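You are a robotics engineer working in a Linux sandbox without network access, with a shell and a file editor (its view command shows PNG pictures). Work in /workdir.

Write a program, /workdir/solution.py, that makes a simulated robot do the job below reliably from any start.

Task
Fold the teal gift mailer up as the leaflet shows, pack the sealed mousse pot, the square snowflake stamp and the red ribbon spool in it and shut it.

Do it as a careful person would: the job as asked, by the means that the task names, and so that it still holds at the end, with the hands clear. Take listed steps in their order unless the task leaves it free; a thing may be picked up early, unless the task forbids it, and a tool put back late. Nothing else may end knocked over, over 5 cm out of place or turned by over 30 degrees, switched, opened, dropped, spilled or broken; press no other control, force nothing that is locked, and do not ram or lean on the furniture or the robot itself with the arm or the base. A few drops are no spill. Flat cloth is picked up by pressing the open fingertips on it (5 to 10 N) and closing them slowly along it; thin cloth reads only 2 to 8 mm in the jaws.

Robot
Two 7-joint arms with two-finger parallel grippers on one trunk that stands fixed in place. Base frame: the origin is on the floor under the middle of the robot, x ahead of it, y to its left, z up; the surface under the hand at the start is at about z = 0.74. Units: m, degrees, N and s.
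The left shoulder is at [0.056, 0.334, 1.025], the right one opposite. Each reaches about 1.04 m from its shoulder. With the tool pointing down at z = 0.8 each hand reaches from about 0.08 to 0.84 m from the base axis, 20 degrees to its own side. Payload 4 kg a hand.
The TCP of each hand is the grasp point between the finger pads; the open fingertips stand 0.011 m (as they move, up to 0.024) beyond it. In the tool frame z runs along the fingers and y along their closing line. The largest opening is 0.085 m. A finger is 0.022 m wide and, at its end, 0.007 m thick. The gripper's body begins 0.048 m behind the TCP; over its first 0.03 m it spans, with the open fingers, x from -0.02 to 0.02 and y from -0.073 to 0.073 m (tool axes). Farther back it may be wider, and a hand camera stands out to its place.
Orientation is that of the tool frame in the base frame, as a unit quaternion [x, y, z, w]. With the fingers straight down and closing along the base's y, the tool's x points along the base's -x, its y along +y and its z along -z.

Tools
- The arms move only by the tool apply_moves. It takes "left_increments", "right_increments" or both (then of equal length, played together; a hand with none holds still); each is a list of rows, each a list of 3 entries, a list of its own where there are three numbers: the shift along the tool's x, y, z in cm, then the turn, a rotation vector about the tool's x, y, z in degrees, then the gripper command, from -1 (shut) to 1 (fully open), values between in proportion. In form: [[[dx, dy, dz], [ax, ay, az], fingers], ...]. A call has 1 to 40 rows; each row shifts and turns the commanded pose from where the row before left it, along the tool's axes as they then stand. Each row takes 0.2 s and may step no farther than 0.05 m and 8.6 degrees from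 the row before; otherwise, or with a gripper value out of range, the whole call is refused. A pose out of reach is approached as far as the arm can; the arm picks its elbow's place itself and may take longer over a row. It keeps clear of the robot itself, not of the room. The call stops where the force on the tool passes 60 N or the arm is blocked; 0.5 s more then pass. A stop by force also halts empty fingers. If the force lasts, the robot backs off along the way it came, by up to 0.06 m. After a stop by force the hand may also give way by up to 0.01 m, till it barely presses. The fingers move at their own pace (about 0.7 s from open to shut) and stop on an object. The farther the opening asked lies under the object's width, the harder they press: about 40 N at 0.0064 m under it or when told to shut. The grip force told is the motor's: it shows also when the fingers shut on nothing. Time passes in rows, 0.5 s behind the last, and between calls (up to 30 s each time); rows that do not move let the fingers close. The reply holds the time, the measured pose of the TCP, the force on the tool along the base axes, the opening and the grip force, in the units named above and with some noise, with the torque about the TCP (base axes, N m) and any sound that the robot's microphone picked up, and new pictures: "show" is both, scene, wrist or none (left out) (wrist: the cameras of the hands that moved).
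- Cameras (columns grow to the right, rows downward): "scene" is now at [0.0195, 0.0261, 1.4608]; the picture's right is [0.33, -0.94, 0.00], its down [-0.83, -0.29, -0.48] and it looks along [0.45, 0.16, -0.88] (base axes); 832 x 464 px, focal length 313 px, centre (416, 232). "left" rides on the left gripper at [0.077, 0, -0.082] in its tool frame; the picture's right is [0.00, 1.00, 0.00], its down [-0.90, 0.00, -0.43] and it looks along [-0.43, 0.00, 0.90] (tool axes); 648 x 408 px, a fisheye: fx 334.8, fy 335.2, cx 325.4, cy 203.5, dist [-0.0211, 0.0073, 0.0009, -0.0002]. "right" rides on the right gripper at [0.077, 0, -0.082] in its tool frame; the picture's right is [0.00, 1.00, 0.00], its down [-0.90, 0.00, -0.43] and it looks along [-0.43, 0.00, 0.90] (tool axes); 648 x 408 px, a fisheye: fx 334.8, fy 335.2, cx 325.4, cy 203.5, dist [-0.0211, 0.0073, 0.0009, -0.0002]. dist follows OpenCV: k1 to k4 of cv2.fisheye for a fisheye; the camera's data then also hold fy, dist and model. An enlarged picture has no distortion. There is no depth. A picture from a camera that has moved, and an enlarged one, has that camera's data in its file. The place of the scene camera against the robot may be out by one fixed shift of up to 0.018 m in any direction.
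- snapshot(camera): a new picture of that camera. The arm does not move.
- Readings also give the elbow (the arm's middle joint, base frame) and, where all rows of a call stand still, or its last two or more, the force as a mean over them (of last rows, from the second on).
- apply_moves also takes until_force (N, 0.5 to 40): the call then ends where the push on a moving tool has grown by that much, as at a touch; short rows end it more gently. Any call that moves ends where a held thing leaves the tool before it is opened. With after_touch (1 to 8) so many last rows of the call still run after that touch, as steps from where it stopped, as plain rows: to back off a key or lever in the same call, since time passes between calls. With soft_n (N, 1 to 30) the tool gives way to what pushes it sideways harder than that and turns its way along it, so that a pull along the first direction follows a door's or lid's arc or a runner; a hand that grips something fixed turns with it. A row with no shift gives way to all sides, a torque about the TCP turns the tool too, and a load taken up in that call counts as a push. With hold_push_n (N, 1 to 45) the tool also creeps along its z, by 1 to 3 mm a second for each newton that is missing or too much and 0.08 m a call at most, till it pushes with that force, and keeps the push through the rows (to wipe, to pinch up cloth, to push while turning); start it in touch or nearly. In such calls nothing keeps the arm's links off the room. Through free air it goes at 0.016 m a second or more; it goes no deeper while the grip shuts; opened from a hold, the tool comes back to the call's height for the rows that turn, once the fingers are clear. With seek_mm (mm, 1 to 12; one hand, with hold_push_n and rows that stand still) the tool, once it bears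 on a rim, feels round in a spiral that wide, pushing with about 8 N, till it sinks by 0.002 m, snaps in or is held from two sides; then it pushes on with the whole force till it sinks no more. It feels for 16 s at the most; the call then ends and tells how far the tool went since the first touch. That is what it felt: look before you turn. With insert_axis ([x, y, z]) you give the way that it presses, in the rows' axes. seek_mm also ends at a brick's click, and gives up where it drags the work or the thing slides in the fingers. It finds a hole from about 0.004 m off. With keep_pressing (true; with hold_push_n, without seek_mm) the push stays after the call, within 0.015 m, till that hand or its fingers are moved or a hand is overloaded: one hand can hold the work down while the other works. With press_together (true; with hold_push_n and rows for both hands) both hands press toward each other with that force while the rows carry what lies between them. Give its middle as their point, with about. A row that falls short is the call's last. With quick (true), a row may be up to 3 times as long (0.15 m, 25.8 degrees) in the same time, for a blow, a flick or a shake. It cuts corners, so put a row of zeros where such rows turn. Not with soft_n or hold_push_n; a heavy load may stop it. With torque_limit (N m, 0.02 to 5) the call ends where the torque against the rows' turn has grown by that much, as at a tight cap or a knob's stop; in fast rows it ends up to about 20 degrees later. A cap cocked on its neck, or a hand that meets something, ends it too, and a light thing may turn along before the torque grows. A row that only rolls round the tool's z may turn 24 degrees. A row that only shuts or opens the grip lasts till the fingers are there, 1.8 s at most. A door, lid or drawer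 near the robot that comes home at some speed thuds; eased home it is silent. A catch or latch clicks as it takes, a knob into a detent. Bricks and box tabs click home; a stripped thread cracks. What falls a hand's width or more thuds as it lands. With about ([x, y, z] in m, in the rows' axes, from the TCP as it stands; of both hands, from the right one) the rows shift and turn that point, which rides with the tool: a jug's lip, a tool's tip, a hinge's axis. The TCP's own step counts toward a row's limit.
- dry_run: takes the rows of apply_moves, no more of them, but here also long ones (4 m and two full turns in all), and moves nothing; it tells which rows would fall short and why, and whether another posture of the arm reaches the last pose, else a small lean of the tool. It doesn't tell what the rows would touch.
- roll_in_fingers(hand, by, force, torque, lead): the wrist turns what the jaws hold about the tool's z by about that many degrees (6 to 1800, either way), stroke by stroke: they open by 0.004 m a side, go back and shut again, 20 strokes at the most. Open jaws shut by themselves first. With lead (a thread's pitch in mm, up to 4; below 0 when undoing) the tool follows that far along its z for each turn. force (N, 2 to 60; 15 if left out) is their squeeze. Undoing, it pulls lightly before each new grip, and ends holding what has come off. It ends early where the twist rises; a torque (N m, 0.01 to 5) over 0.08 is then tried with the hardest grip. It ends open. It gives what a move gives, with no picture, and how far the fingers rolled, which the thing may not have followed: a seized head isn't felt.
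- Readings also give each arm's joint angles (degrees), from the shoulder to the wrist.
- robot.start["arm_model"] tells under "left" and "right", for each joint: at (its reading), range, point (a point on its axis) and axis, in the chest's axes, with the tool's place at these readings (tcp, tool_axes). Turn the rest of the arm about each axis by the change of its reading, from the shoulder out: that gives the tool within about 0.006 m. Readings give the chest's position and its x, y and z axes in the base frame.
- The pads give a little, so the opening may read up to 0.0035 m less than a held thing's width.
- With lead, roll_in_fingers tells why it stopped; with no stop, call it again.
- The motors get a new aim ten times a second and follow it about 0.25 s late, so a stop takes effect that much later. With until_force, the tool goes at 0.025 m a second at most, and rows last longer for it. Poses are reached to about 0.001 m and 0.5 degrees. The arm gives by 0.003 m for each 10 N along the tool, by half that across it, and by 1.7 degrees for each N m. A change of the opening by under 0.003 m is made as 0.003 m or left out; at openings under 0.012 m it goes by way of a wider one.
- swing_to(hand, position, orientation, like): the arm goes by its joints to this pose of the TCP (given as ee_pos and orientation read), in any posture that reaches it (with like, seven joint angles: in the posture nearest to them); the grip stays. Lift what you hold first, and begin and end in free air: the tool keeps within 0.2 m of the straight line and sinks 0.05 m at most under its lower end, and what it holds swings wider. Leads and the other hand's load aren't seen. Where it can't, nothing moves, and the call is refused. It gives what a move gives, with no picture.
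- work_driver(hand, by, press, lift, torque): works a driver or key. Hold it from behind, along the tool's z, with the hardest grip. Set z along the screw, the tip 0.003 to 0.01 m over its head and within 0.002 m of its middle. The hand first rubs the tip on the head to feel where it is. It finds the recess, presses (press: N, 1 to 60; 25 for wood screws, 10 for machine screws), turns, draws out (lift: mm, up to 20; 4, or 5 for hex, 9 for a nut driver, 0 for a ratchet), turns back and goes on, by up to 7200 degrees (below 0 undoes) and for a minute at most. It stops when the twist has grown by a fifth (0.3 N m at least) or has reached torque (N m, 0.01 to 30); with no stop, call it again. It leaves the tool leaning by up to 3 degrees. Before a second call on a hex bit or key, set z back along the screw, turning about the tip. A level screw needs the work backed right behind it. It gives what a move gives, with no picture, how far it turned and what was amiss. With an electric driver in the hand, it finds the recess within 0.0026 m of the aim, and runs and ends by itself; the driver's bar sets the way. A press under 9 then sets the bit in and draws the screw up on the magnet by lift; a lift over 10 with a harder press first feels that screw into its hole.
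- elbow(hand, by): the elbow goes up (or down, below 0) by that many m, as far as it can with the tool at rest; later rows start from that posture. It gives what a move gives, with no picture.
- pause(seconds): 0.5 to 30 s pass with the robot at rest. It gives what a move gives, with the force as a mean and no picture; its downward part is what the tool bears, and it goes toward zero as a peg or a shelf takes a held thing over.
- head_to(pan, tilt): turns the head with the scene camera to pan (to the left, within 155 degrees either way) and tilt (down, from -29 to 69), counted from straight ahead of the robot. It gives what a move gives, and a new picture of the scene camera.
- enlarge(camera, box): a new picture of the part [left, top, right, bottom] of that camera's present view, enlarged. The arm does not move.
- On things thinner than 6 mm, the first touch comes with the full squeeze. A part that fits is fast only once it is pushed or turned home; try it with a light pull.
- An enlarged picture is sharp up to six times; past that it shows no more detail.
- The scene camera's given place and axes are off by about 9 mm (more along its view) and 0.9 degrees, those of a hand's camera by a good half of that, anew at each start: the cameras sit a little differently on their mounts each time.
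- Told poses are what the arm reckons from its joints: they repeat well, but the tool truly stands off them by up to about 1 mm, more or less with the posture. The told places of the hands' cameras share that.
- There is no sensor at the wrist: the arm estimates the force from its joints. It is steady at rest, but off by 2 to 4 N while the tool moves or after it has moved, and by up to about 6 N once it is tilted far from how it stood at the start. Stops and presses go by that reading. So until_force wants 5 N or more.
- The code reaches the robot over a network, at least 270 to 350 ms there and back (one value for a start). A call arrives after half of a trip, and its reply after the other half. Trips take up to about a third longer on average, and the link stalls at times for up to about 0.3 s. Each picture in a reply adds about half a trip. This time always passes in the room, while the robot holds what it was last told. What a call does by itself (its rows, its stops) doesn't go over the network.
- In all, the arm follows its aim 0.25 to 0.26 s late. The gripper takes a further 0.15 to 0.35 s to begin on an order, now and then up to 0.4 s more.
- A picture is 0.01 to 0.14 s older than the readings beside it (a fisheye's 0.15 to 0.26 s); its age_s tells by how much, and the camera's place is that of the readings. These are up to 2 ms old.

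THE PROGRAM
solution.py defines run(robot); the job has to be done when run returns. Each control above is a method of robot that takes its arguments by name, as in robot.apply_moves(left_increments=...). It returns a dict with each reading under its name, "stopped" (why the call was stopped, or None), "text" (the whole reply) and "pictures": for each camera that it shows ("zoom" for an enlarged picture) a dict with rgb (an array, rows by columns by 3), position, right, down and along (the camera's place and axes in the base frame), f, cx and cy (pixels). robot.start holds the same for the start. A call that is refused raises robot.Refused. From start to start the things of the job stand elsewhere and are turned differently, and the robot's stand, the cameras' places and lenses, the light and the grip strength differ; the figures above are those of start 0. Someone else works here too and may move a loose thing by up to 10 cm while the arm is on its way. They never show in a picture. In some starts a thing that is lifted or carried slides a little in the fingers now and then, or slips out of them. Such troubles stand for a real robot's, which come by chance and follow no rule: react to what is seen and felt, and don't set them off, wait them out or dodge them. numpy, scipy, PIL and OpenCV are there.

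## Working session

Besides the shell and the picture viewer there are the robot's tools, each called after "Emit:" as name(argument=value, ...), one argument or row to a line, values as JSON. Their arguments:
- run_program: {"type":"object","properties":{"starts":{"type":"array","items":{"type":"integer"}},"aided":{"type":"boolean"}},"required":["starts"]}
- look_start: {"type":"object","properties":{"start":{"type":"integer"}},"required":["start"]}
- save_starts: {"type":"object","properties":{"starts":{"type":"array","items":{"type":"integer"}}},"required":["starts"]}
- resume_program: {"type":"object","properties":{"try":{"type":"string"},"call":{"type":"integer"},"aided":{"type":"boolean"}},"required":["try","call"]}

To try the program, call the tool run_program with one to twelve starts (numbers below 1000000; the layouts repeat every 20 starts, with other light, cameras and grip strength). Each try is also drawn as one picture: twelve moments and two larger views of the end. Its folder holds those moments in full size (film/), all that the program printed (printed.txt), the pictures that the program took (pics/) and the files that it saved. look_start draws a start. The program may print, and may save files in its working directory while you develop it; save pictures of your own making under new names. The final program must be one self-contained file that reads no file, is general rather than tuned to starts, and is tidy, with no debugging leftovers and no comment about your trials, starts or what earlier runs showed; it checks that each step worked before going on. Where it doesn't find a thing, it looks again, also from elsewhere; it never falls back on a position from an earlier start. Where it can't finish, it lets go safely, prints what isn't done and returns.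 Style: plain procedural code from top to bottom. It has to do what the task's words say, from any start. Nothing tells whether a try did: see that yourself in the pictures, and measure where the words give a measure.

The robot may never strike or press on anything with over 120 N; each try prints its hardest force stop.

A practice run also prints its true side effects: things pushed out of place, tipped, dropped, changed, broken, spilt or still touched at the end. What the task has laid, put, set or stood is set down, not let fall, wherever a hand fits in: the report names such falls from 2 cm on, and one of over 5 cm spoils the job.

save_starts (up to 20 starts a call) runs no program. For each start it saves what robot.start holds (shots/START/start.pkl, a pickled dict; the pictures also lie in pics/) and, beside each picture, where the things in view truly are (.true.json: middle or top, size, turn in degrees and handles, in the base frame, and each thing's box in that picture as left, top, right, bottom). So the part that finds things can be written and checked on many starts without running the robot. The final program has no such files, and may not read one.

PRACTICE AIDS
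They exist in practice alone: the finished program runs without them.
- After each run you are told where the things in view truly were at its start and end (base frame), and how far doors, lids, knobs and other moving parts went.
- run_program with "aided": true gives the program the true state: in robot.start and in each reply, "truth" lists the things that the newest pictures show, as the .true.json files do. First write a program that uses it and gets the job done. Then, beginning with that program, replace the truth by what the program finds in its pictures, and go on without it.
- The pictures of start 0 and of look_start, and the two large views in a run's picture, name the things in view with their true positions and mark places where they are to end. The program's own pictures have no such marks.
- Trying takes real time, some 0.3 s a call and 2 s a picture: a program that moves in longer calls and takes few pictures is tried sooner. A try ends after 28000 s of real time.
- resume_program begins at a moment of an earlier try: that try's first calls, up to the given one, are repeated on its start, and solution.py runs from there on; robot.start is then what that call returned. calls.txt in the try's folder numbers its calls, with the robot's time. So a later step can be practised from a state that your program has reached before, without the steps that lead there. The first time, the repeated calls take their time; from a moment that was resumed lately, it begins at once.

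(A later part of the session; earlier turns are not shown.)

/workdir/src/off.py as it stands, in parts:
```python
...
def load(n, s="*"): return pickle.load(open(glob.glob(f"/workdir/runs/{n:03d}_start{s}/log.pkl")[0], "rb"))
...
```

```bash
cd /workdir && sed -n 700,1430p solution.py
```

```text
    """Measure the mailer with both hand cameras; expected gives the creases that were worked on."""
    expected = expected or {}
    box.update(expected)
    for offset in ((0, 0, 0), (0, -60, 30), (0, 30, 60)):
        move({side: carried(moved(lookout(side), *offset), dict(box, yaw=-90)) for side in SIDES})
        views = [photo(side) for side in SIDES]
        if locate(views, list(expected)) or locate(views, loose_creases()):
            note_items(views)
            return views
    raise Unfinished("the mailer is lost from sight")


def calibrate():
    """Learn how the cameras sit on the hands, from the flat blank seen from all round."""
    for _ in range(3):
        views = look()
        for side in SIDES:
            for y, z, spin in ((50, 190, 90), (30, 170, 180)):
                move({side: Pose(vec(side * 65, y, z), ry(side * 10) @ rz(-side * spin) @ ALONG, OPEN)})
                views.append(photo(side))
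            move({side: [Pose(vec(side * 100, 40, 230), ACROSS[side], OPEN), lookout(side)]})
        state, share = fit_edges(views, box, {"x": 20, "y": 20, "yaw": 5}, calibrate=True)
        if share > 0.85:
            box.update(state)
            return
    raise Unfinished("the pictures of the flat mailer do not agree")


def approach(ways, slack=12):
    """Move up to the mailer, and make sure that it still is where it was seen."""
    move(ways)
    views = [photo(side) for side in ways]
    if doubted and not off_place(doubted, 5, 2):    # a look from above has confirmed this place
        doubted.clear()
        return
    area = sum(np.count_nonzero(shape) for shape in silhouettes(views, box))
    nudged = scanned(views, box, [{key: box[key] + step}
                                  for key in PLACE for step in (-45, -slack, slack, 45)])
    if overlap(views, box) < max(0.25 * area, overlap(views, nudged) - 0.01 * area):
        doubted.update(box)
        raise Interrupted("the mailer seems to have moved")


# ---------------------------------------------------------------- placing the mailer

def work_place():
    """Where the blank can be turned between the items and the clutter, its front wall toward the robot."""
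    edge, clutter = room["edge"], room["clutter"]
    beside = clutter[(clutter[:, 0] < edge + 450) & (clutter[:, 1] > box["y"] + 120), 1]
    right = max((item.middle[1] for item in items.values()), default=-150)
    y = min(max(right + 290, 130), beside.min(initial=900) - 295)
    return {"x": edge + np.clip(450 - edge, 145, 165), "y": np.clip(y, 90, 210), "yaw": -90}


def drag_blank(goal):
    """One stroke toward the goal, with open fingers pressed on a side flap."""
    middle = vec(0, 80, 0)
    turn = np.clip(1.08 * wrapped(goal["yaw"] - box["yaw"]), -85, 85)
    states = []
    for shift, spin in ((0, 0), (0.5, 0), (1, 0), *((1, share) for share in np.linspace(0.2, 1, 5))):
        yaw = box["yaw"] + turn * spin
        x, y, _ = to_base(middle) + shift * (to_base(middle, goal) - to_base(middle)) - rz(yaw) @ middle
        states.append({"x": x, "y": y, "yaw": yaw})

    def strain(choice):
        side, flap = choice
        spots = np.array([to_base((122 * flap, 0, 0), state)[:2] for state in states])
        return np.max(np.abs(np.linalg.norm(spots - SHOULDER[side], axis=1) - 480)
                      + 0.7 * np.maximum(0, side * (spots[:, 1] - goal["y"]))
                      + 10 * np.maximum(0, room["edge"] + 50 - spots[:, 0]))

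    side, flap = min(((side, flap) for side in SIDES for flap in SIDES), key=strain)
    roll = wrapped(box["yaw"] + turn / 2 + side * 110, 180) - side * 110 - turn / 2

    def above(x, y, z, spin):
        return Pose(to_box((x, y, TABLE + z)), rz(spin - box["yaw"]) @ DOWN, OPEN)

    press = Pose(vec(122 * flap, 0, -5), rz(roll - box["yaw"]) @ DOWN, OPEN)
    approach({side: [above(*to_base(press.tip)[:2], 220, roll / 2), moved(press, z=45)],
              -side: above(goal["x"], goal["y"] + side * 330, 290, side * 20)}, slack=25)
    move({side: moved(press, z=13)})
    move({side: press}, step=4)
    move({side: [carried(press, state) for state in states]}, step=20, turn=5)
    end = present(side)
    move({side: moved(end, z=30)}, step=10)
    move({side: above(*to_base(end.tip)[:2], 220, (roll + turn) / 2)})
    box.update(states[-1])
    look()


def at_front(side, angle, gap):
    """The fingers astride the front wall while it stands at this angle."""
    upright = Pose(vec(side * 40, -56.5, 28), ry(side * 22) @ ACROSS[side], gap)
    return turned(upright, rx(90 - angle), vec(0, -56.5, CARD / 2))


def shift_box(goal):
    """Slide the mailer to the goal by its front wall."""
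    grip = at_front(1, box["front"], 30)
    approach({1: [parked(1), backed(grip, 100), backed(grip, 45)]})
    move({1: grip}, step=15)
    move({1: opened(grip, 0)})
    move({1: carried(opened(grip, 0), goal)}, step=12, turn=3)
    box.update({key: goal[key] for key in PLACE})
    move({1: grip})
    move({1: [backed(grip, 100), parked(1, 30)]})
    look()


# ---------------------------------------------------------------- front and back walls

def pressing(x, y, axes):
    """The shut fingers resting on the card that lies on the table."""
    return touching((x, y, CARD), (0, 0, 1), axes)


def hooked(crease, outward, length, angle, axes, depth, push):
    """The open hand with one pad against the edge of a wall, which is raised by angle.

    The finger tip reaches past the edge by depth, and is aimed toward the crease by push.
    """
    def radial(a):
        return vec(0, outward * cos(a), sin(a))

    edge = vec(*crease, CARD / 2) + length * radial(angle) + CARD / 2 * radial(angle - 90)
    tilt = np.degrees(np.arctan2(-axes[1, 2] * outward, -axes[2, 2]))
    tip = edge - depth * radial(max(angle, 90 - tilt)) - push * radial(min(angle, 30))
    return Pose(tip - axes[:, 1] * np.sign(axes[1, 1] * outward) * OPEN / 2, axes, OPEN)


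def raise_front(effort):
    """Lift the flat front wall by friction on its edge, take it anew from below and fold it over."""
    def hook(angle, push, depth, tilt=18):
        axes = ry(np.interp(angle, (55, 90), (0, 18))) @ rx(tilt) @ ACROSS[1]
        return hooked((np.interp(angle, (55, 90), (25, 55)), -56.5), -1, 58.7, angle, axes, depth, push)

    push, bite = 11 + 1.5 * effort, 1.2 + 0.4 * effort
    hold, start = pressing(0, 10, ry(-27) @ rx(-24) @ ALONG), hook(0, -7, bite, 6)
    approach({-1: [moved(hold, z=80), moved(hold, z=12)], 1: [moved(start, z=80), moved(start, z=12)]})
    move({-1: moved(hold, z=-17), 1: start}, step=4)
    if box["front"] < 12:
        move({-1: moved(hold, y=-7, z=-17), 1: hook(0, push, bite, 6)}, step=3)
        move({1: [hook(angle, push, bite, 6) for angle in range(4, 50, 4)]}, step=4)
        move({-1: moved(hold, y=-2, z=-17), 1: [hook(48, -8, 0, 6), hook(30, -8, 0)]}, step=10)
    move({1: hook(14, -8, 12)}, step=10)
    for angles, step in (((14, 20, 25, 30, 35, 40), 6), ((*range(50, 140, 10), 141), 10)):
        move({1: [hook(angle, np.interp(angle, (30, 60), (6, 3)), 12) for angle in angles]}, step=step)
    wait(5 + 3 * effort)
    move({1: [hook(angle, 0, 12) for angle in range(125, 60, -15)]}, step=15)
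    move({1: moved(hook(65, 0, 12), 20, -10, 70), -1: moved(hold, z=90)})
    look({"front": 82})


def raise_back(effort):
    """The same for the back wall, which is taken by the far edge of the lid's left wing."""
    def hook(angle, push, depth, tilt=18):
        axes = (ry(-np.interp(angle, (55, 80), (0, 12))) @ rz(np.interp(angle, (55, 80), (20, 0)))
                @ rx(-tilt) @ ACROSS[-1])
        return hooked((-107, 56.5), 1, 151.7, angle, axes, depth, push)

    push, bite = 5 + 1.5 * effort, 1.2 + 0.4 * effort
    hold, start = pressing(10, 10, ry(33) @ ALONG), hook(0, -7, bite, 6)
    approach({1: [moved(hold, z=90), moved(hold, z=12)], -1: [moved(start, z=90), moved(start, z=12)]})
    move({1: moved(hold, z=-14), -1: start}, step=4)
    if box["back"] < 6:
        move({-1: hook(0, push, bite, 6)}, step=3)
        move({-1: [hook(angle, push, bite, 6) for angle in (2, 4, 7, *range(10, 45, 5))]}, step=10)
        move({-1: [hook(angle, -10, 0, 18 - 0.3 * angle) for angle in (40, 30, 20, 10)]}, step=20)
    move({-1: hook(6, -10, 14)}, step=20)
    move({-1: [hook(angle, np.interp(angle, (30, 60), (4, 0)), np.interp(angle, (30, 60), (14, 20)))
               for angle in (6, *range(10, 45, 5), 50, 60, 70, 78)]}, step=12)
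    wait(2)
    move({-1: [hook(angle, 0, 20) for angle in (70, 60, 50, 40, 32)]}, step=20)
    aside = pressing(138, 0, ry(35) @ inward(1, 25))    # the lid needs the room over the base
    move({1: [moved(hold, z=12), moved(aside, z=12)]}, step=30)
    move({1: moved(aside, z=-12)}, step=4)
    move({-1: [hook(angle, 0, 22) for angle in (*range(40, 150, 10), 147)]}, step=20)
    wait(8 + 3 * effort)
    move({-1: [hook(angle, 0, 22) for angle in (*range(130, 70, -10), 75)]}, step=25)
    move({-1: moved(hook(75, 0, 22), -90, 0, 20), 1: moved(aside, x=40, z=80)})
    look({"back": 80, "lid": 0, "front": box["front"]})


# ---------------------------------------------------------------- ears

def steadying(side):
    """The way of a shut hand down to the base between the long walls, and its pose on the base."""
    hold = pressing(side * 24, 0, ry(side * 17) @ ALONG)
    above = Pose(hold.tip + (0, -15, 90), ry(side * 17) @ rx(5) @ ALONG, 0)
    return [parked(side), above, moved(hold, z=12)], hold


def fold_ears(side, effort):
    way, hold = steadying(-side)
    ears = {wall: f"{SIDE[side]} {name} ear" for wall, name in ((1, "back"), (-1, "front"))}
    ears = {wall: ear for wall, ear in ears.items() if box[ear] < EAR_IN}
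    most = 160 + 6 * effort

    def push(wall, angle):
        lean = np.interp(angle, (60, 130), (45, 35)) if wall > 0 else 20
        axes = (ry(side * lean) @ rx(np.interp(angle, (30, 130), (-8, 14) if wall > 0 else (8, -4)))
                @ inward(side, np.interp(angle, (0, 90), (35, 0))))
        return behind(ears[wall], side * 130, wall * np.interp(angle, (0, 90, 150), (80, 74, 80)), axes,
                      {ears[wall]: angle})

    for number, wall in enumerate(ears):
        start = push(wall, -20)
        near = moved(start, x=side * 50, z=20)
        if number == 0:
            approach({side: [parked(side), near], -side: way})
        else:
            move({side: [moved(near, y=-near.tip[1]), near]}, step=30)
        move({side: start, -side: moved(hold, z=-8)}, step=8)
        move({side: [push(wall, angle) for angle in (*range(0, most, 15), most)]}, step=12)
        wait(5)
        move({side: [*(push(wall, angle) for angle in range(most - 15, 60, -15)),
                     moved(push(wall, 60), x=side * 25, z=15)]}, step=15)
    move({side: parked(side), -side: way[::-1]})
    look({"back": box["back"] - 4, "front": box["front"] - 4, **dict.fromkeys(ears.values(), 92)})


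def stand_walls(effort):
    """Folding the ears leaves the long walls leaning out; push them upright again."""
    def push_back(angle):
        return behind("right wing", 102, 186, ry(25) @ rx(-5) @ ALONG, {"back": angle})

    def push_front(angle):
        return behind("front", 50, -101, ry(20) @ rx(10) @ ALONG, {"front": angle})

    way, hold = steadying(-1)
    back, front = min(box["back"], 72) - 12, min(box["front"], 70) - 15
    approach({1: [moved(push_back(back), 100, -60), moved(push_back(back), 90), push_back(back)], -1: way})
    move({-1: moved(hold, z=-10)}, step=8)
    move({1: [push_back(angle) for angle in (70, 80, 90, 100 + 5 * effort)]}, step=15)
    move({1: [push_back(85), push_back(70), moved(push_back(70), 90)]}, step=30)
    move({1: [parked(1), moved(push_front(front), 40, -10, 60), push_front(front)]})
    move({1: [push_front(angle) for angle in (70, 80, 90, 98 + 5 * effort)]}, step=8)
    move({1: [push_front(85), push_front(65), moved(push_front(65), 40, -10, 70)]}, step=20)
    move({1: parked(1), -1: way[::-1]})
    look({"back": 80, "front": 80})


# ---------------------------------------------------------------- side walls

def under_flap(side, angle):
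    """The shut fingers under the end of a side flap that is raised by angle."""
    def radial(a):
        return vec(side * cos(a), 0, sin(a))

    axes = ry(side * 40) @ inward(side, np.interp(angle, (30, 70), (75, 10)))
    contact = vec(side * 93.2, 0, 0) + 122 * radial(angle) - 20 * radial(max(angle, 50))
    pose = backed(touching(contact, radial(-40), axes), -7)
    return backed(pose, max(0, 1.5 - (pose.tip + TIP @ axes.T)[:, 2].min()) / cos(40))


def rolling(side, outer, roll, lean, reach, gap=None):
    """One finger tip on the inner wall, reach from its crease; without gap, the other on the outer wall."""
    name = SIDE[side]
    turn, shift = panel_frames({**box, f"{name} outer": outer, f"{name} top": roll / 2,
                                f"{name} inner": roll / 2})[f"{name} inner"]
    axes, out, normal = ry(side * lean) @ ALONG, vec(side * cos(lean), 0, -sin(lean)), -turn[:, 2]
    tip = turn @ (side * (158 + reach), -4, 0) + shift
    tip += normal * max((y * out + up * axes[:, 2]) @ normal for y, up in [(0, 0), *TIP_PROFILE])
    if gap is None:
        gap = (94.7 - side * tip[0] + 37.5 * max(0, -sin(lean))) / cos(lean)
    return Pose(tip + out * gap / 2, axes, gap)


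def astride_side(side, z, gap):
    return Pose(vec(side * 89.8, -4, z), ALONG, gap)


def hold_front(side, start):
    """Bring one hand to the start of its work on a side wall, and grip the front wall with the other."""
    grip = at_front(-side, box["front"], 30)
    approach({-side: [parked(-side), backed(grip, 110), backed(grip, 50)],
              side: [parked(side), moved(backed(start, 50), z=60), backed(start, 50)]})
    move({-side: grip, side: start}, step=15)
    move({-side: opened(grip, 0)})


def set_front_upright(side):
    hold = at_front(-side, 90, 0)
    move({-side: moved(hold, z=-3)}, step=6)
    if present(-side).tip[2] > hold.tip[2] + 6 or reading(-side, "force")[2] > 18:
        raise Interrupted("the mailer has slid in the fingers")


def raise_flap(side, effort):
    """Tip the whole mailer so that the flat side flap leaves the table, and lift it from below."""
    hold_front(side, moved(under_flap(side, 15), x=side * 22))
    tipped = turned(at_front(-side, box["front"] - 5, 0), ry(-side * 4.5), at_front(-side, 90, 0).tip)
    move({-side: moved(tipped, z=15 + 3 * effort)}, step=6, holding=True)
    move({side: under_flap(side, 15)}, step=10)
    set_front_upright(side)
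    move({side: [under_flap(side, angle) for angle in range(20, 80, 10)]}, step=12)
    move({side: rolling(side, 65, 8, 35, 44, 57)}, step=10)
    move({side: [rolling(side, angle, roll, 35, np.interp(roll, (30, 90), (44, 36)), 57)
                 for angle, roll in ((80, 12), *((91, roll) for roll in range(15, 91, 15)))]}, step=10)


def raise_curled(side):
    """Take a side wall that has sprung open again between the fingers, and stand it up."""
< truncated lines 304-349 >
...oll_in(side)
    elif box[f"{name} outer"] < 82:
        raise_curled(side)
        roll_in(side)
    else:
        hold_front(side, astride_side(side, 24, 30))
        set_front_upright(side)
    rolled[side] = True
    box.update({f"{name} top": 81, f"{name} inner": 99, f"{name} front ear": 90, f"{name} back ear": 90})
    if "click" not in sounds:
        press_tabs(side)
    latched[side] = "click" in sounds
    gap = 30 if latched[side] else OPEN    # a wall that springs open must not catch in the fingers
    move({side: opened(present(side), gap)})
    move({side: [astride_side(side, 40, gap), astride_side(side, 115, gap)]}, step=20)
    loose = at_front(-side, 90, 30)
    move({-side: loose})
    move({side: parked(side, gap), -side: [backed(loose, 70), parked(-side, 30)]}, step=30)
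    look({f"{name} outer": 90, "front": 89, "back": 89})


# ---------------------------------------------------------------- packing

SEATS = {POT: (-44, -16), STAMP: (46, -18), SPOOL: (0, 26)}

settled = set()    # the items that the hand has set down in their seats
corrections = dict.fromkeys(SEATS, 0)    # how often each was worked on where it lay in the box


def place_of(name):
    return to_box(items[name].middle)[:2]


def beyond_walls(places):
    """How far places lie outside the box, along x and y."""
    return places - np.clip(places, (-95, -58), (95, 58))


def inside(name):
    return name in items and not beyond_walls(place_of(name)).any()


def seated(name, within):
    return np.linalg.norm(place_of(name) - SEATS[name]) < within


def packed(name):
    """An item that can't be brought to its seat may stay where it lies in the box."""
    return inside(name) and (name in settled and seated(name, 13) or corrections[name] >= 4)


def search_items():
    """Look over the table and into the box from several places, until every item has been seen."""
    for x, y, tilt in ((220, -40, -25), (220, 40, 8), (20, 0, 0), (340, -40, -25), (340, 40, 8)):
        if len(items) == len(WIDTHS):
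            return
        move({1: overhead(1, x, y, tilt), -1: overhead(-1, max(x, 220), y, tilt)})
        note_items([photo(side) for side in SIDES], [name for name in WIDTHS if name not in items])


def sight(name):
    """Measure an item with the right hand's camera straight above it."""
    for _ in range(5):
        search_items()
        if name not in items:
            break
        middle = items.pop(name).middle
        x, y, _ = to_box(middle)
        move({1: Pose(vec(x + 62, y, 120 if x > 170 else 290), ACROSS[1], OPEN)})
        seen = find_item(photo(1), name, middle, 140)
        if seen:
            items[name] = seen
            if np.linalg.norm(seen.middle - middle) < 20:
                return
    raise Unfinished(f"the {name} was not found")


def off_lid(y):
    """The lean toward the robot that keeps the hand clear of the open lid."""
    return rx(max(0, 0.39 * (y + 20)))


def in_box(name, x, y, gap, spin=0):
    """The hand around an item that stands in the box, leaning away from the side wall."""
    tilt = np.clip(-x / 4.5, -14, 14)
    height = 14 + WIDTHS[name] / 2 * abs(sin(tilt))
    return Pose(vec(x, y, height), ry(tilt) @ off_lid(y) @ rz(spin) @ ALONG, gap)


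def best_grasp(name):
    """The grasp of an item that leaves the fingers most room and is in easy reach."""
    item, place = items[name], place_of(name)
    turn, square = item.turn - box["yaw"], item.lying or name == STAMP
    if inside(name):
        return in_box(name, *place, WIDTHS[name] + 13, square * wrapped(turn, 90))

    def grasp(spin):
        return Pose(vec(*place, 11), rz(spin) @ off_lid(SEATS[name][1]) @ ALONG, WIDTHS[name] + 24)

    def cost(spin):
        fingers = place + np.outer(SIDES, (cos(spin), sin(spin))) * 40
        stretch = np.linalg.norm(to_base(backed(grasp(spin), WRIST).tip)[:2] - SHOULDER[1])
        spare = [np.linalg.norm(fingers - place_of(other), axis=1).min() - 42
                 for other in items if other != name]
        spare += [np.linalg.norm(beyond_walls(fingers), axis=1).min() - 45, stretch - 265, 700 - stretch]
        return abs(spin + 20) / 30 - min(0, *spare)

    period = 180 if item.lying else 90 if square else 15
    return grasp(min(np.arange(turn % period - 180, 46, period), key=cost))


def holds(grasp):
    return reading(1, "gripper_width") * 1000 > grasp.gap + 1 or reading(1, "grip_force") > 2.5


def pick(name):
    """Take an item that has just been sighted; returns the hand's pose as it grips."""
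    middle, grasp = items[name].middle, best_grasp(name)
    move({1: [backed(grasp, 240) if inside(name) else moved(grasp, z=110), moved(grasp, z=45)]})
    seen = find_item(photo(1), name, middle, 140)
    if not seen or np.linalg.norm(seen.middle - middle) > 14:
        raise Interrupted(f"the {name} has moved")
    move({1: grasp}, step=10, until_force=8)
    for gap in range(WIDTHS[name] - 3, 18, -3):
        grasp = opened(grasp, gap)
        move({1: grasp})
        if holds(grasp):
            return grasp
    raise Interrupted(f"the {name} is not between the fingers")


def set_down(pose):
    """Lower what the right hand holds until it stands, and let go."""
    try:
        move({1: pose}, step=10, holding=True, until_force=8)
    except Interrupted:
        if present(1).tip[2] > pose.tip[2] + 14:
            raise
    loose = opened(present(1), pose.gap + 11)
    move({1: loose})
    move({1: [moved(loose, z=40), moved(loose, y=-10, z=100)]}, step=20)


def carry(grasp, way, rest):
    """Take the gripped item along a way to its rest; if it meets something, put it back."""
    try:
        move({1: way}, step=30, holding=True)
        set_down(rest)
    except Interrupted:
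        if holds(grasp):
            move({1: way[::-1]}, step=30, holding=True)
            set_down(grasp)
        raise


def in_the_way(name, goal):
    return name in items and items[name].middle[1] > goal["y"] - 268


def set_aside(name, goal):
    """Carry an item to the right of where the flaps and the hands need room."""
    sight(name)
    spot = vec(max(items[name].middle[0], room["edge"] + 70), goal["y"] - 325, TABLE)
    while any(np.linalg.norm(items[other].middle - spot) < 70 for other in items if other != name):
        spot[1] -= 20
    grasp = pick(name)
    rest = grasp._replace(tip=to_box(spot) + (0, 0, grasp.tip[2]))
    carry(grasp, [moved(grasp, z=35), moved(rest, z=35)], rest)
    look()


def slide_home(name):
    """Press lightly on an item that lies astray in the box, and slide it to its seat."""
    place = place_of(name)
    above = Pose(vec(*place + (0, 10), 70), rx(22) @ ALONG, 0)
    move({1: [backed(above, 190), above]})
    with suppress(Interrupted):
        move({1: moved(above, z=-50)}, step=3, until_force=5)
    press = moved(present(1), z=-3)
    move({1: [press, moved(press, *SEATS[name] - place)]}, step=6)
    move({1: backed(present(1), 100)})


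def seat(name):
    """Take an item from the table, or from where it fell in the box, and set it down in its seat."""
    fallen, grasp = inside(name), pick(name)
    rest = moved(in_box(name, *SEATS[name], grasp.gap), z=-2)
    if fallen:
        way = [moved(grasp, z=12), moved(rest, z=14)]
    else:
        near = rest._replace(tip=vec(min(grasp.tip[0], 160), np.clip(grasp.tip[1], -125, -20), rest.tip[2]))
        way = [moved(grasp, z=35), moved(near, z=35), moved(near, z=75),
               moved(rest, y=-10, z=75), moved(rest, z=62)]
    settled.discard(name)
    carry(grasp, way, rest)
    settled.add(name)
    del items[name]    # it counts as packed only once it has been seen there


def pack(name):
    sight(name)
    gap = beyond_walls(place_of(name))
    if 0 < np.linalg.norm(gap) < 80:    # the hand needs room between the item and the box
        x, y, _ = to_base((*gap * (1 - 95 / np.linalg.norm(gap)), 0))
        shift_box(dict(box, x=x, y=y))
        sight(name)
    if packed(name):
        return
    corrections[name] += int(inside(name))
    astray_in_box = inside(name) and not seated(name, 12)
    if astray_in_box and corrections[name] % 2 and name != STAMP:    # the stamp's rubber won't slide
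        slide_home(name)
    else:
        seat(name)
    look()


# ---------------------------------------------------------------- the lid

def fold_tuck(most):
    """Fold the tuck flap while the left hand holds the lid."""
    def push(angle):
        axes = ry(33) @ rx(np.interp(angle, (30, 150), (-8, 12))) @ ALONG
        return behind("tuck", -5, 224 + np.interp(angle, (0, 90, 150), (32, 36, 32)), axes, {"tuck": angle})

    upright = Pose(vec(-64, 56.5, 103), ry(-65) @ ACROSS[-1], 30)
    grip = turned(upright, rx(box["back"] - 90), vec(0, 56.5, CARD / 2))
    start = push(-25)
    approach({-1: [backed(grip, 130), backed(grip, 90)], 1: [moved(start, 150, -10, 60), moved(start, z=40)]})
    move({-1: grip, 1: start}, step=15)
    move({-1: opened(grip, 0)})
    move({1: [push(angle) for angle in (0, 20, 40, *range(60, most, 15), most)]}, step=12)
    wait(7)
    move({1: [*(push(angle) for angle in range(most - 15, 65, -15)),
              push(65), moved(push(65), 0, -20, 30)]}, step=15)
    move({-1: grip})
    move({-1: backed(grip, 130), 1: moved(push(65), 150, -40, 50)})
    look({"tuck": 80, "lid": 0})


def fold_wing(side, effort):
    """Fold a wing of the lid while the other hand holds the front wall."""
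    wing, most = f"{SIDE[side]} wing", 178 + 6 * effort

    def push(angle):
        axes = rz(side * np.interp(angle, (30, 150), (10, -14))) @ ry(side * 68) @ ACROSS[side]
        reach = np.interp(angle, (0, 90, 150), (31, 34, 31))
        return behind(wing, side * (82 + reach), 178, axes, {wing: angle})

    start, grip = push(-25), backed(at_front(-side, 89, 20), 8)
    approach({side: [moved(start, side * 70, -10, 40), moved(start, side * 35, 0, 10)],
              -side: [parked(-side), backed(grip, 62)]})
    move({side: start, -side: grip}, step=15)
    move({-side: opened(grip, 0)})
    move({-side: moved(opened(grip, 0), z=-3)})
    move({side: [push(angle) for angle in (0, 20, 40, *range(60, most, 15), most)]}, step=12)
    wait(5)
    move({side: [*(push(angle) for angle in range(150, 59, -15)),
                 moved(push(60), side * 50, 0, 20)]}, step=15)
    move({-side: grip})
    move({-side: [backed(grip, 62), parked(-side, 20)], side: moved(push(60), side * 90, 0, 60)})
    look({wing: 91})


def astride_lid(angle, reach, gap, lean=0):
    """The rear finger tip on the lid, reach from its crease; the other finger is before the tuck flap."""
    turn, shift = panel_frames({**box, "back": 90.5, "lid": angle})["lid"]
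    return Pose(turn @ (0, 114.6 + reach, 0) + shift - rx(lean) @ (0, gap / 2, 0), rx(lean) @ ACROSS[-1], gap)


def shut_lid(effort):
    """Bring the lid forward, squeeze the tuck flap in behind the front wall and press the lid down."""
    def stop(gap):
        return touching((0, -57.75 - gap, 22), (0, -1, 0), rz(-30) @ ry(58) @ ALONG)

    def forward(angle):
        return astride_lid(angle, np.interp(angle, (0, 30, 55), (80, 74, 60)), 80)

    first = min(box["lid"], 50) - 5
    approach({-1: [moved(forward(first), -100, -10, 80), moved(forward(first), z=60)],
              1: [parked(1), moved(stop(20), 70, 0, 90), moved(stop(15), 20, 0, 20)]})
    move({-1: forward(first), 1: [stop(8), stop(0)]}, step=8)
    move({-1: [forward(angle) for angle in np.linspace(first, 55, 8)]}, step=8)
    move({1: [moved(stop(15), 20), moved(stop(20), 130, 20, 60)]})
    narrow = 48.5 - effort
    for gap in (70, 60, narrow):
        move({-1: astride_lid(55, 60, gap)})
    move({-1: [astride_lid(angle, 60, narrow, angle - 55) for angle in (58, 61, 64, 67, 70)]}, step=5)
    for gap in (62, 72, 84):
        move({-1: astride_lid(70, 60, gap, 15)})
    move({-1: [astride_lid(angle, 60, 84, 15) for angle in (75, 80, 85, 90, 96)]}, step=4)
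    wait(3)
    move({-1: astride_lid(80, 60, 84, 15)}, step=6)
    move({-1: moved(astride_lid(80, 60, 84, 15), z=90), 1: parked(1)})
    look({"lid": 90, "tuck": 90})


# ---------------------------------------------------------------- the job

EAR_IN = 87


def until(done, action, what, goal=None, tries=4):
    """Repeat a step, with more effort each time, until the pictures show it done.

    With a goal, the mailer is first put back there if it has strayed.
    """
    effort = 0
    for _ in range(tries + 5):
        if done() or effort == tries:
            break
        if goal and off_place(goal, 18, 9):
            place(goal)
        try:
            action(effort)
            effort += 1
        except Interrupted as reason:
            print(f"Starting anew on {what}: {reason}")
            withdraw()
            look({name: box[name] for name in loose_creases()})
    if not done():
        raise Unfinished(what)


def place(goal):
    slide = shift_box if box["front"] > 50 else drag_blank
    until(lambda: not off_place(goal, 13, 5), lambda _: slide(goal), "placing the mailer", tries=7)


def ears_in(side):
    return min(box[f"{SIDE[side]} front ear"], box[f"{SIDE[side]} back ear"]) >= EAR_IN


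def build_side(side, effort):
    until(lambda: min(box["front"], box["back"]) > 75.5 + 2 * rolled[side], stand_walls, "the long walls")
    fold_side(side, effort)


def make_room(goal):
    for name in WIDTHS:
        until(lambda: not in_the_way(name, goal), lambda _: set_aside(name, goal), f"moving the {name} aside")


def do_job():
    survey()
    goal = work_place()
    make_room(goal)
    place(goal)
    calibrate()
    until(lambda: box["front"] > 70, raise_front, "the front wall", goal)
    goal["x"] = min(goal["x"], 475)
    until(lambda: box["back"] > 68, raise_back, "the back wall", goal)
    goal["x"] = 532
    make_room(goal)
    for side in SIDES:
        until(lambda: ears_in(side), lambda effort: fold_ears(side, effort), "the ears", goal)
    for side in SIDES:
        until(lambda: latched[side] and box[f"{SIDE[side]} outer"] > 82,
              lambda effort: build_side(side, effort), "the side walls", goal)
    goal["y"] = np.clip(goal["y"], 130, 155)
    for name in 2 * list(SEATS):    # the second round checks that each item has stayed in its seat
        until(lambda: packed(name), lambda _: pack(name), f"packing the {name}", goal, tries=6)
    until(lambda: box["tuck"] > 72, lambda effort: fold_tuck(146 + 10 * effort), "the tuck flap", goal)
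    for side in SIDES:
        until(lambda: box[f"{SIDE[side]} wing"] > 87,
              lambda effort: fold_wing(side, effort), "the wings", goal)
    until(lambda: box["lid"] > 86, shut_lid, "shutting the lid", goal)


def run(the_robot):
    global robot
    robot = the_robot
    readings.update(robot.start)
    for side in SIDES:
        aims[side], gaps[side] = measured(side), float(reading(side, "gripper_width")) * 1000
    try:
        do_job()
    except (Unfinished, Interrupted, robot.Refused) as reason:
        withdraw()
        print(f"Not done: {reason}")
```

```bash
cd /workdir && cp solution.py bak_solution_060.py && for d in runs/060_*; do echo "== $d: $(cat $d/printed.txt | tr '\n' '|')"; done; ls runs/060_start22 runs/060_start22/film; ls runs/060_start22/pics | tail -20
```

```text
== runs/060_start20: Starting anew on packing the mousse pot: stopped in row 4 (right hand): the held thing left the tool; the commanded pose is now the measured one|
== runs/060_start22: 
== runs/060_start23: Starting anew on packing the mousse pot: stopped in row 3 (right hand): the held thing left the tool; the commanded pose is now the measured one|Starting anew on packing the snowflake stamp: the snowflake stamp has moved|
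== runs/060_start27: 
== runs/060_start28: 
== runs/060_start31: Starting anew on packing the snowflake stamp: the snowflake stamp has moved|
== runs/060_start32: 
== runs/060_start33: 
== runs/060_start34: Starting anew on packing the mousse pot: stopped in row 3 (right hand): the held thing left the tool; the commanded pose is now the measured one|
== runs/060_start36: 
== runs/060_start37: Starting anew on packing the mousse pot: stopped in row 2 (right hand): the held thing left the tool; the commanded pose is now the measured one|
== runs/060_start39: 
runs/060_start22:
calls.txt
film
film.png
pics
printed.txt
solution.py

runs/060_start22/film:
00_0s.png
01_29s.png
02_59s.png
03_95s.png
04_127s.png
05_164s.png
06_210s.png
07_269s.png
08_339s.png
09_444s.png
10_550s.png
11_678s.png
318_right.json
318_right.png
319_left.json
319_left.png
321_left.json
321_left.png
322_right.json
322_right.png
333_right.json
333_right.png
334_left.json
334_left.png
336_left.json
336_left.png
337_right.json
337_right.png
356_right.json
356_right.png
357_left.json
357_left.png
```

View /workdir/runs/060_start22/film.png

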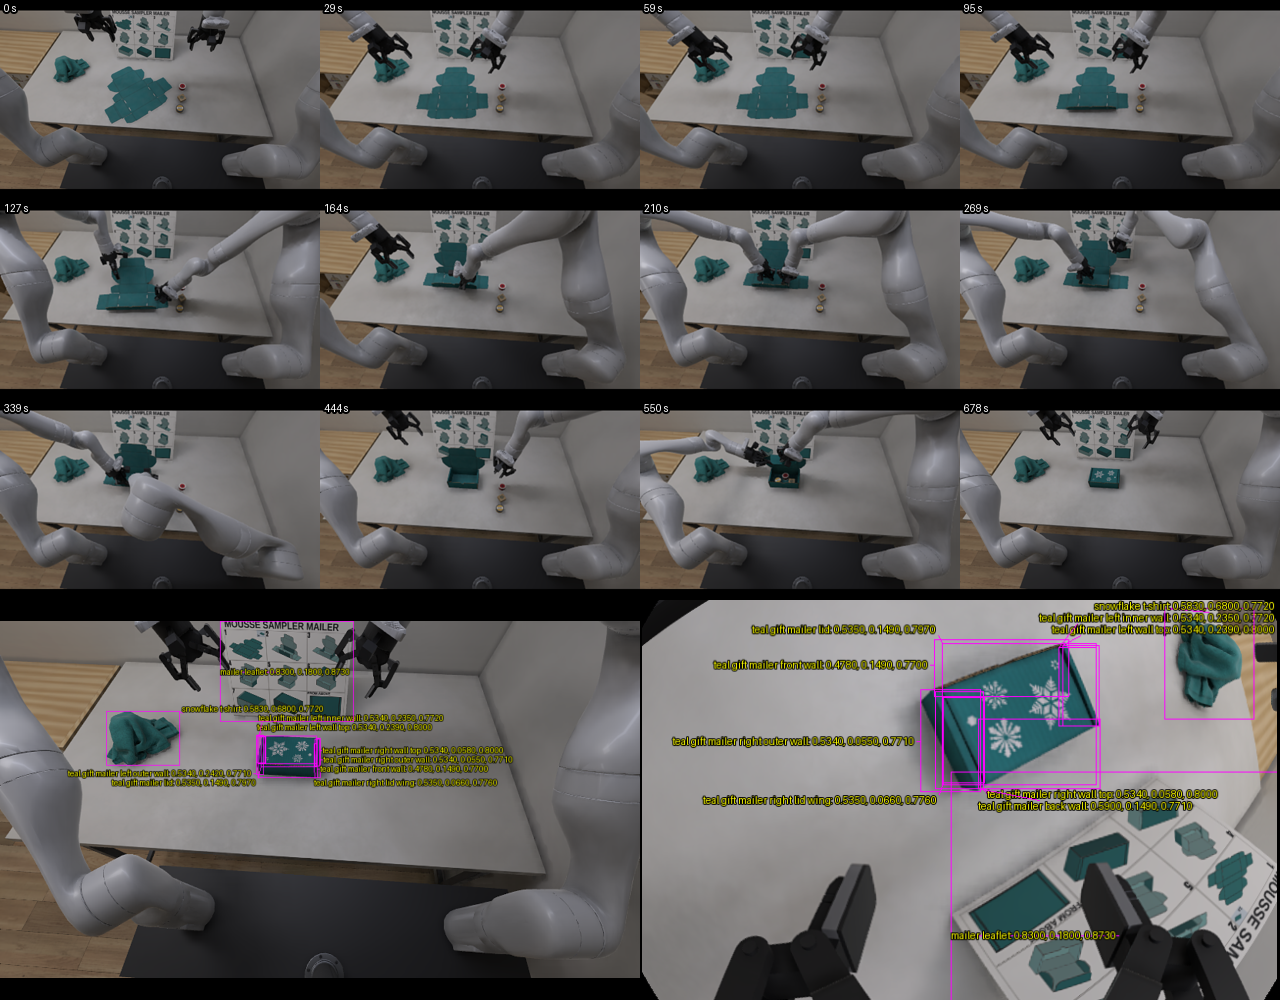

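```bash
cd /workdir && cat > dev/sheet.py <<'E'
import sys, glob, os, json, re
import numpy as np
from PIL import Image, ImageDraw
out, runs = sys.argv[1], sys.argv[2:]
tiles=[]
for d in runs:
    pics=sorted(glob.glob(d+'/pics/*_right.png'), key=lambda p:int(os.path.basename(p).split('_')[0]))
    # look pictures: same camera height as the last one
    last=json.load(open(pics[-1][:-4]+'.json'))
    z=last['position'][2]
    looks=[p for p in pics if abs(json.load(open(p[:-4]+'.json'))['position'][2]-z)<0.004]
    row=[]
    for p in (looks[-5], looks[-2], looks[-1]):
        im=Image.open(p).convert('RGB').crop((170,0,490,240))
        ImageDraw.Draw(im).text((4,4), os.path.basename(d)+' '+os.path.basename(p), fill=(255,255,0))
        row.append(im)
    tiles.append(row)
W=Image.new('RGB',(320*6,240*((len(tiles)+1)//2)))
for i,row in enumerate(tiles):
    for j,im in enumerate(row):
        W.paste(im,(320*(3*(i%2)+j),240*(i//2)))
W.save(out)
E
python3 dev/sheet.py /tmp/sheet060.png runs/060_*
```

```text
(no output)
```

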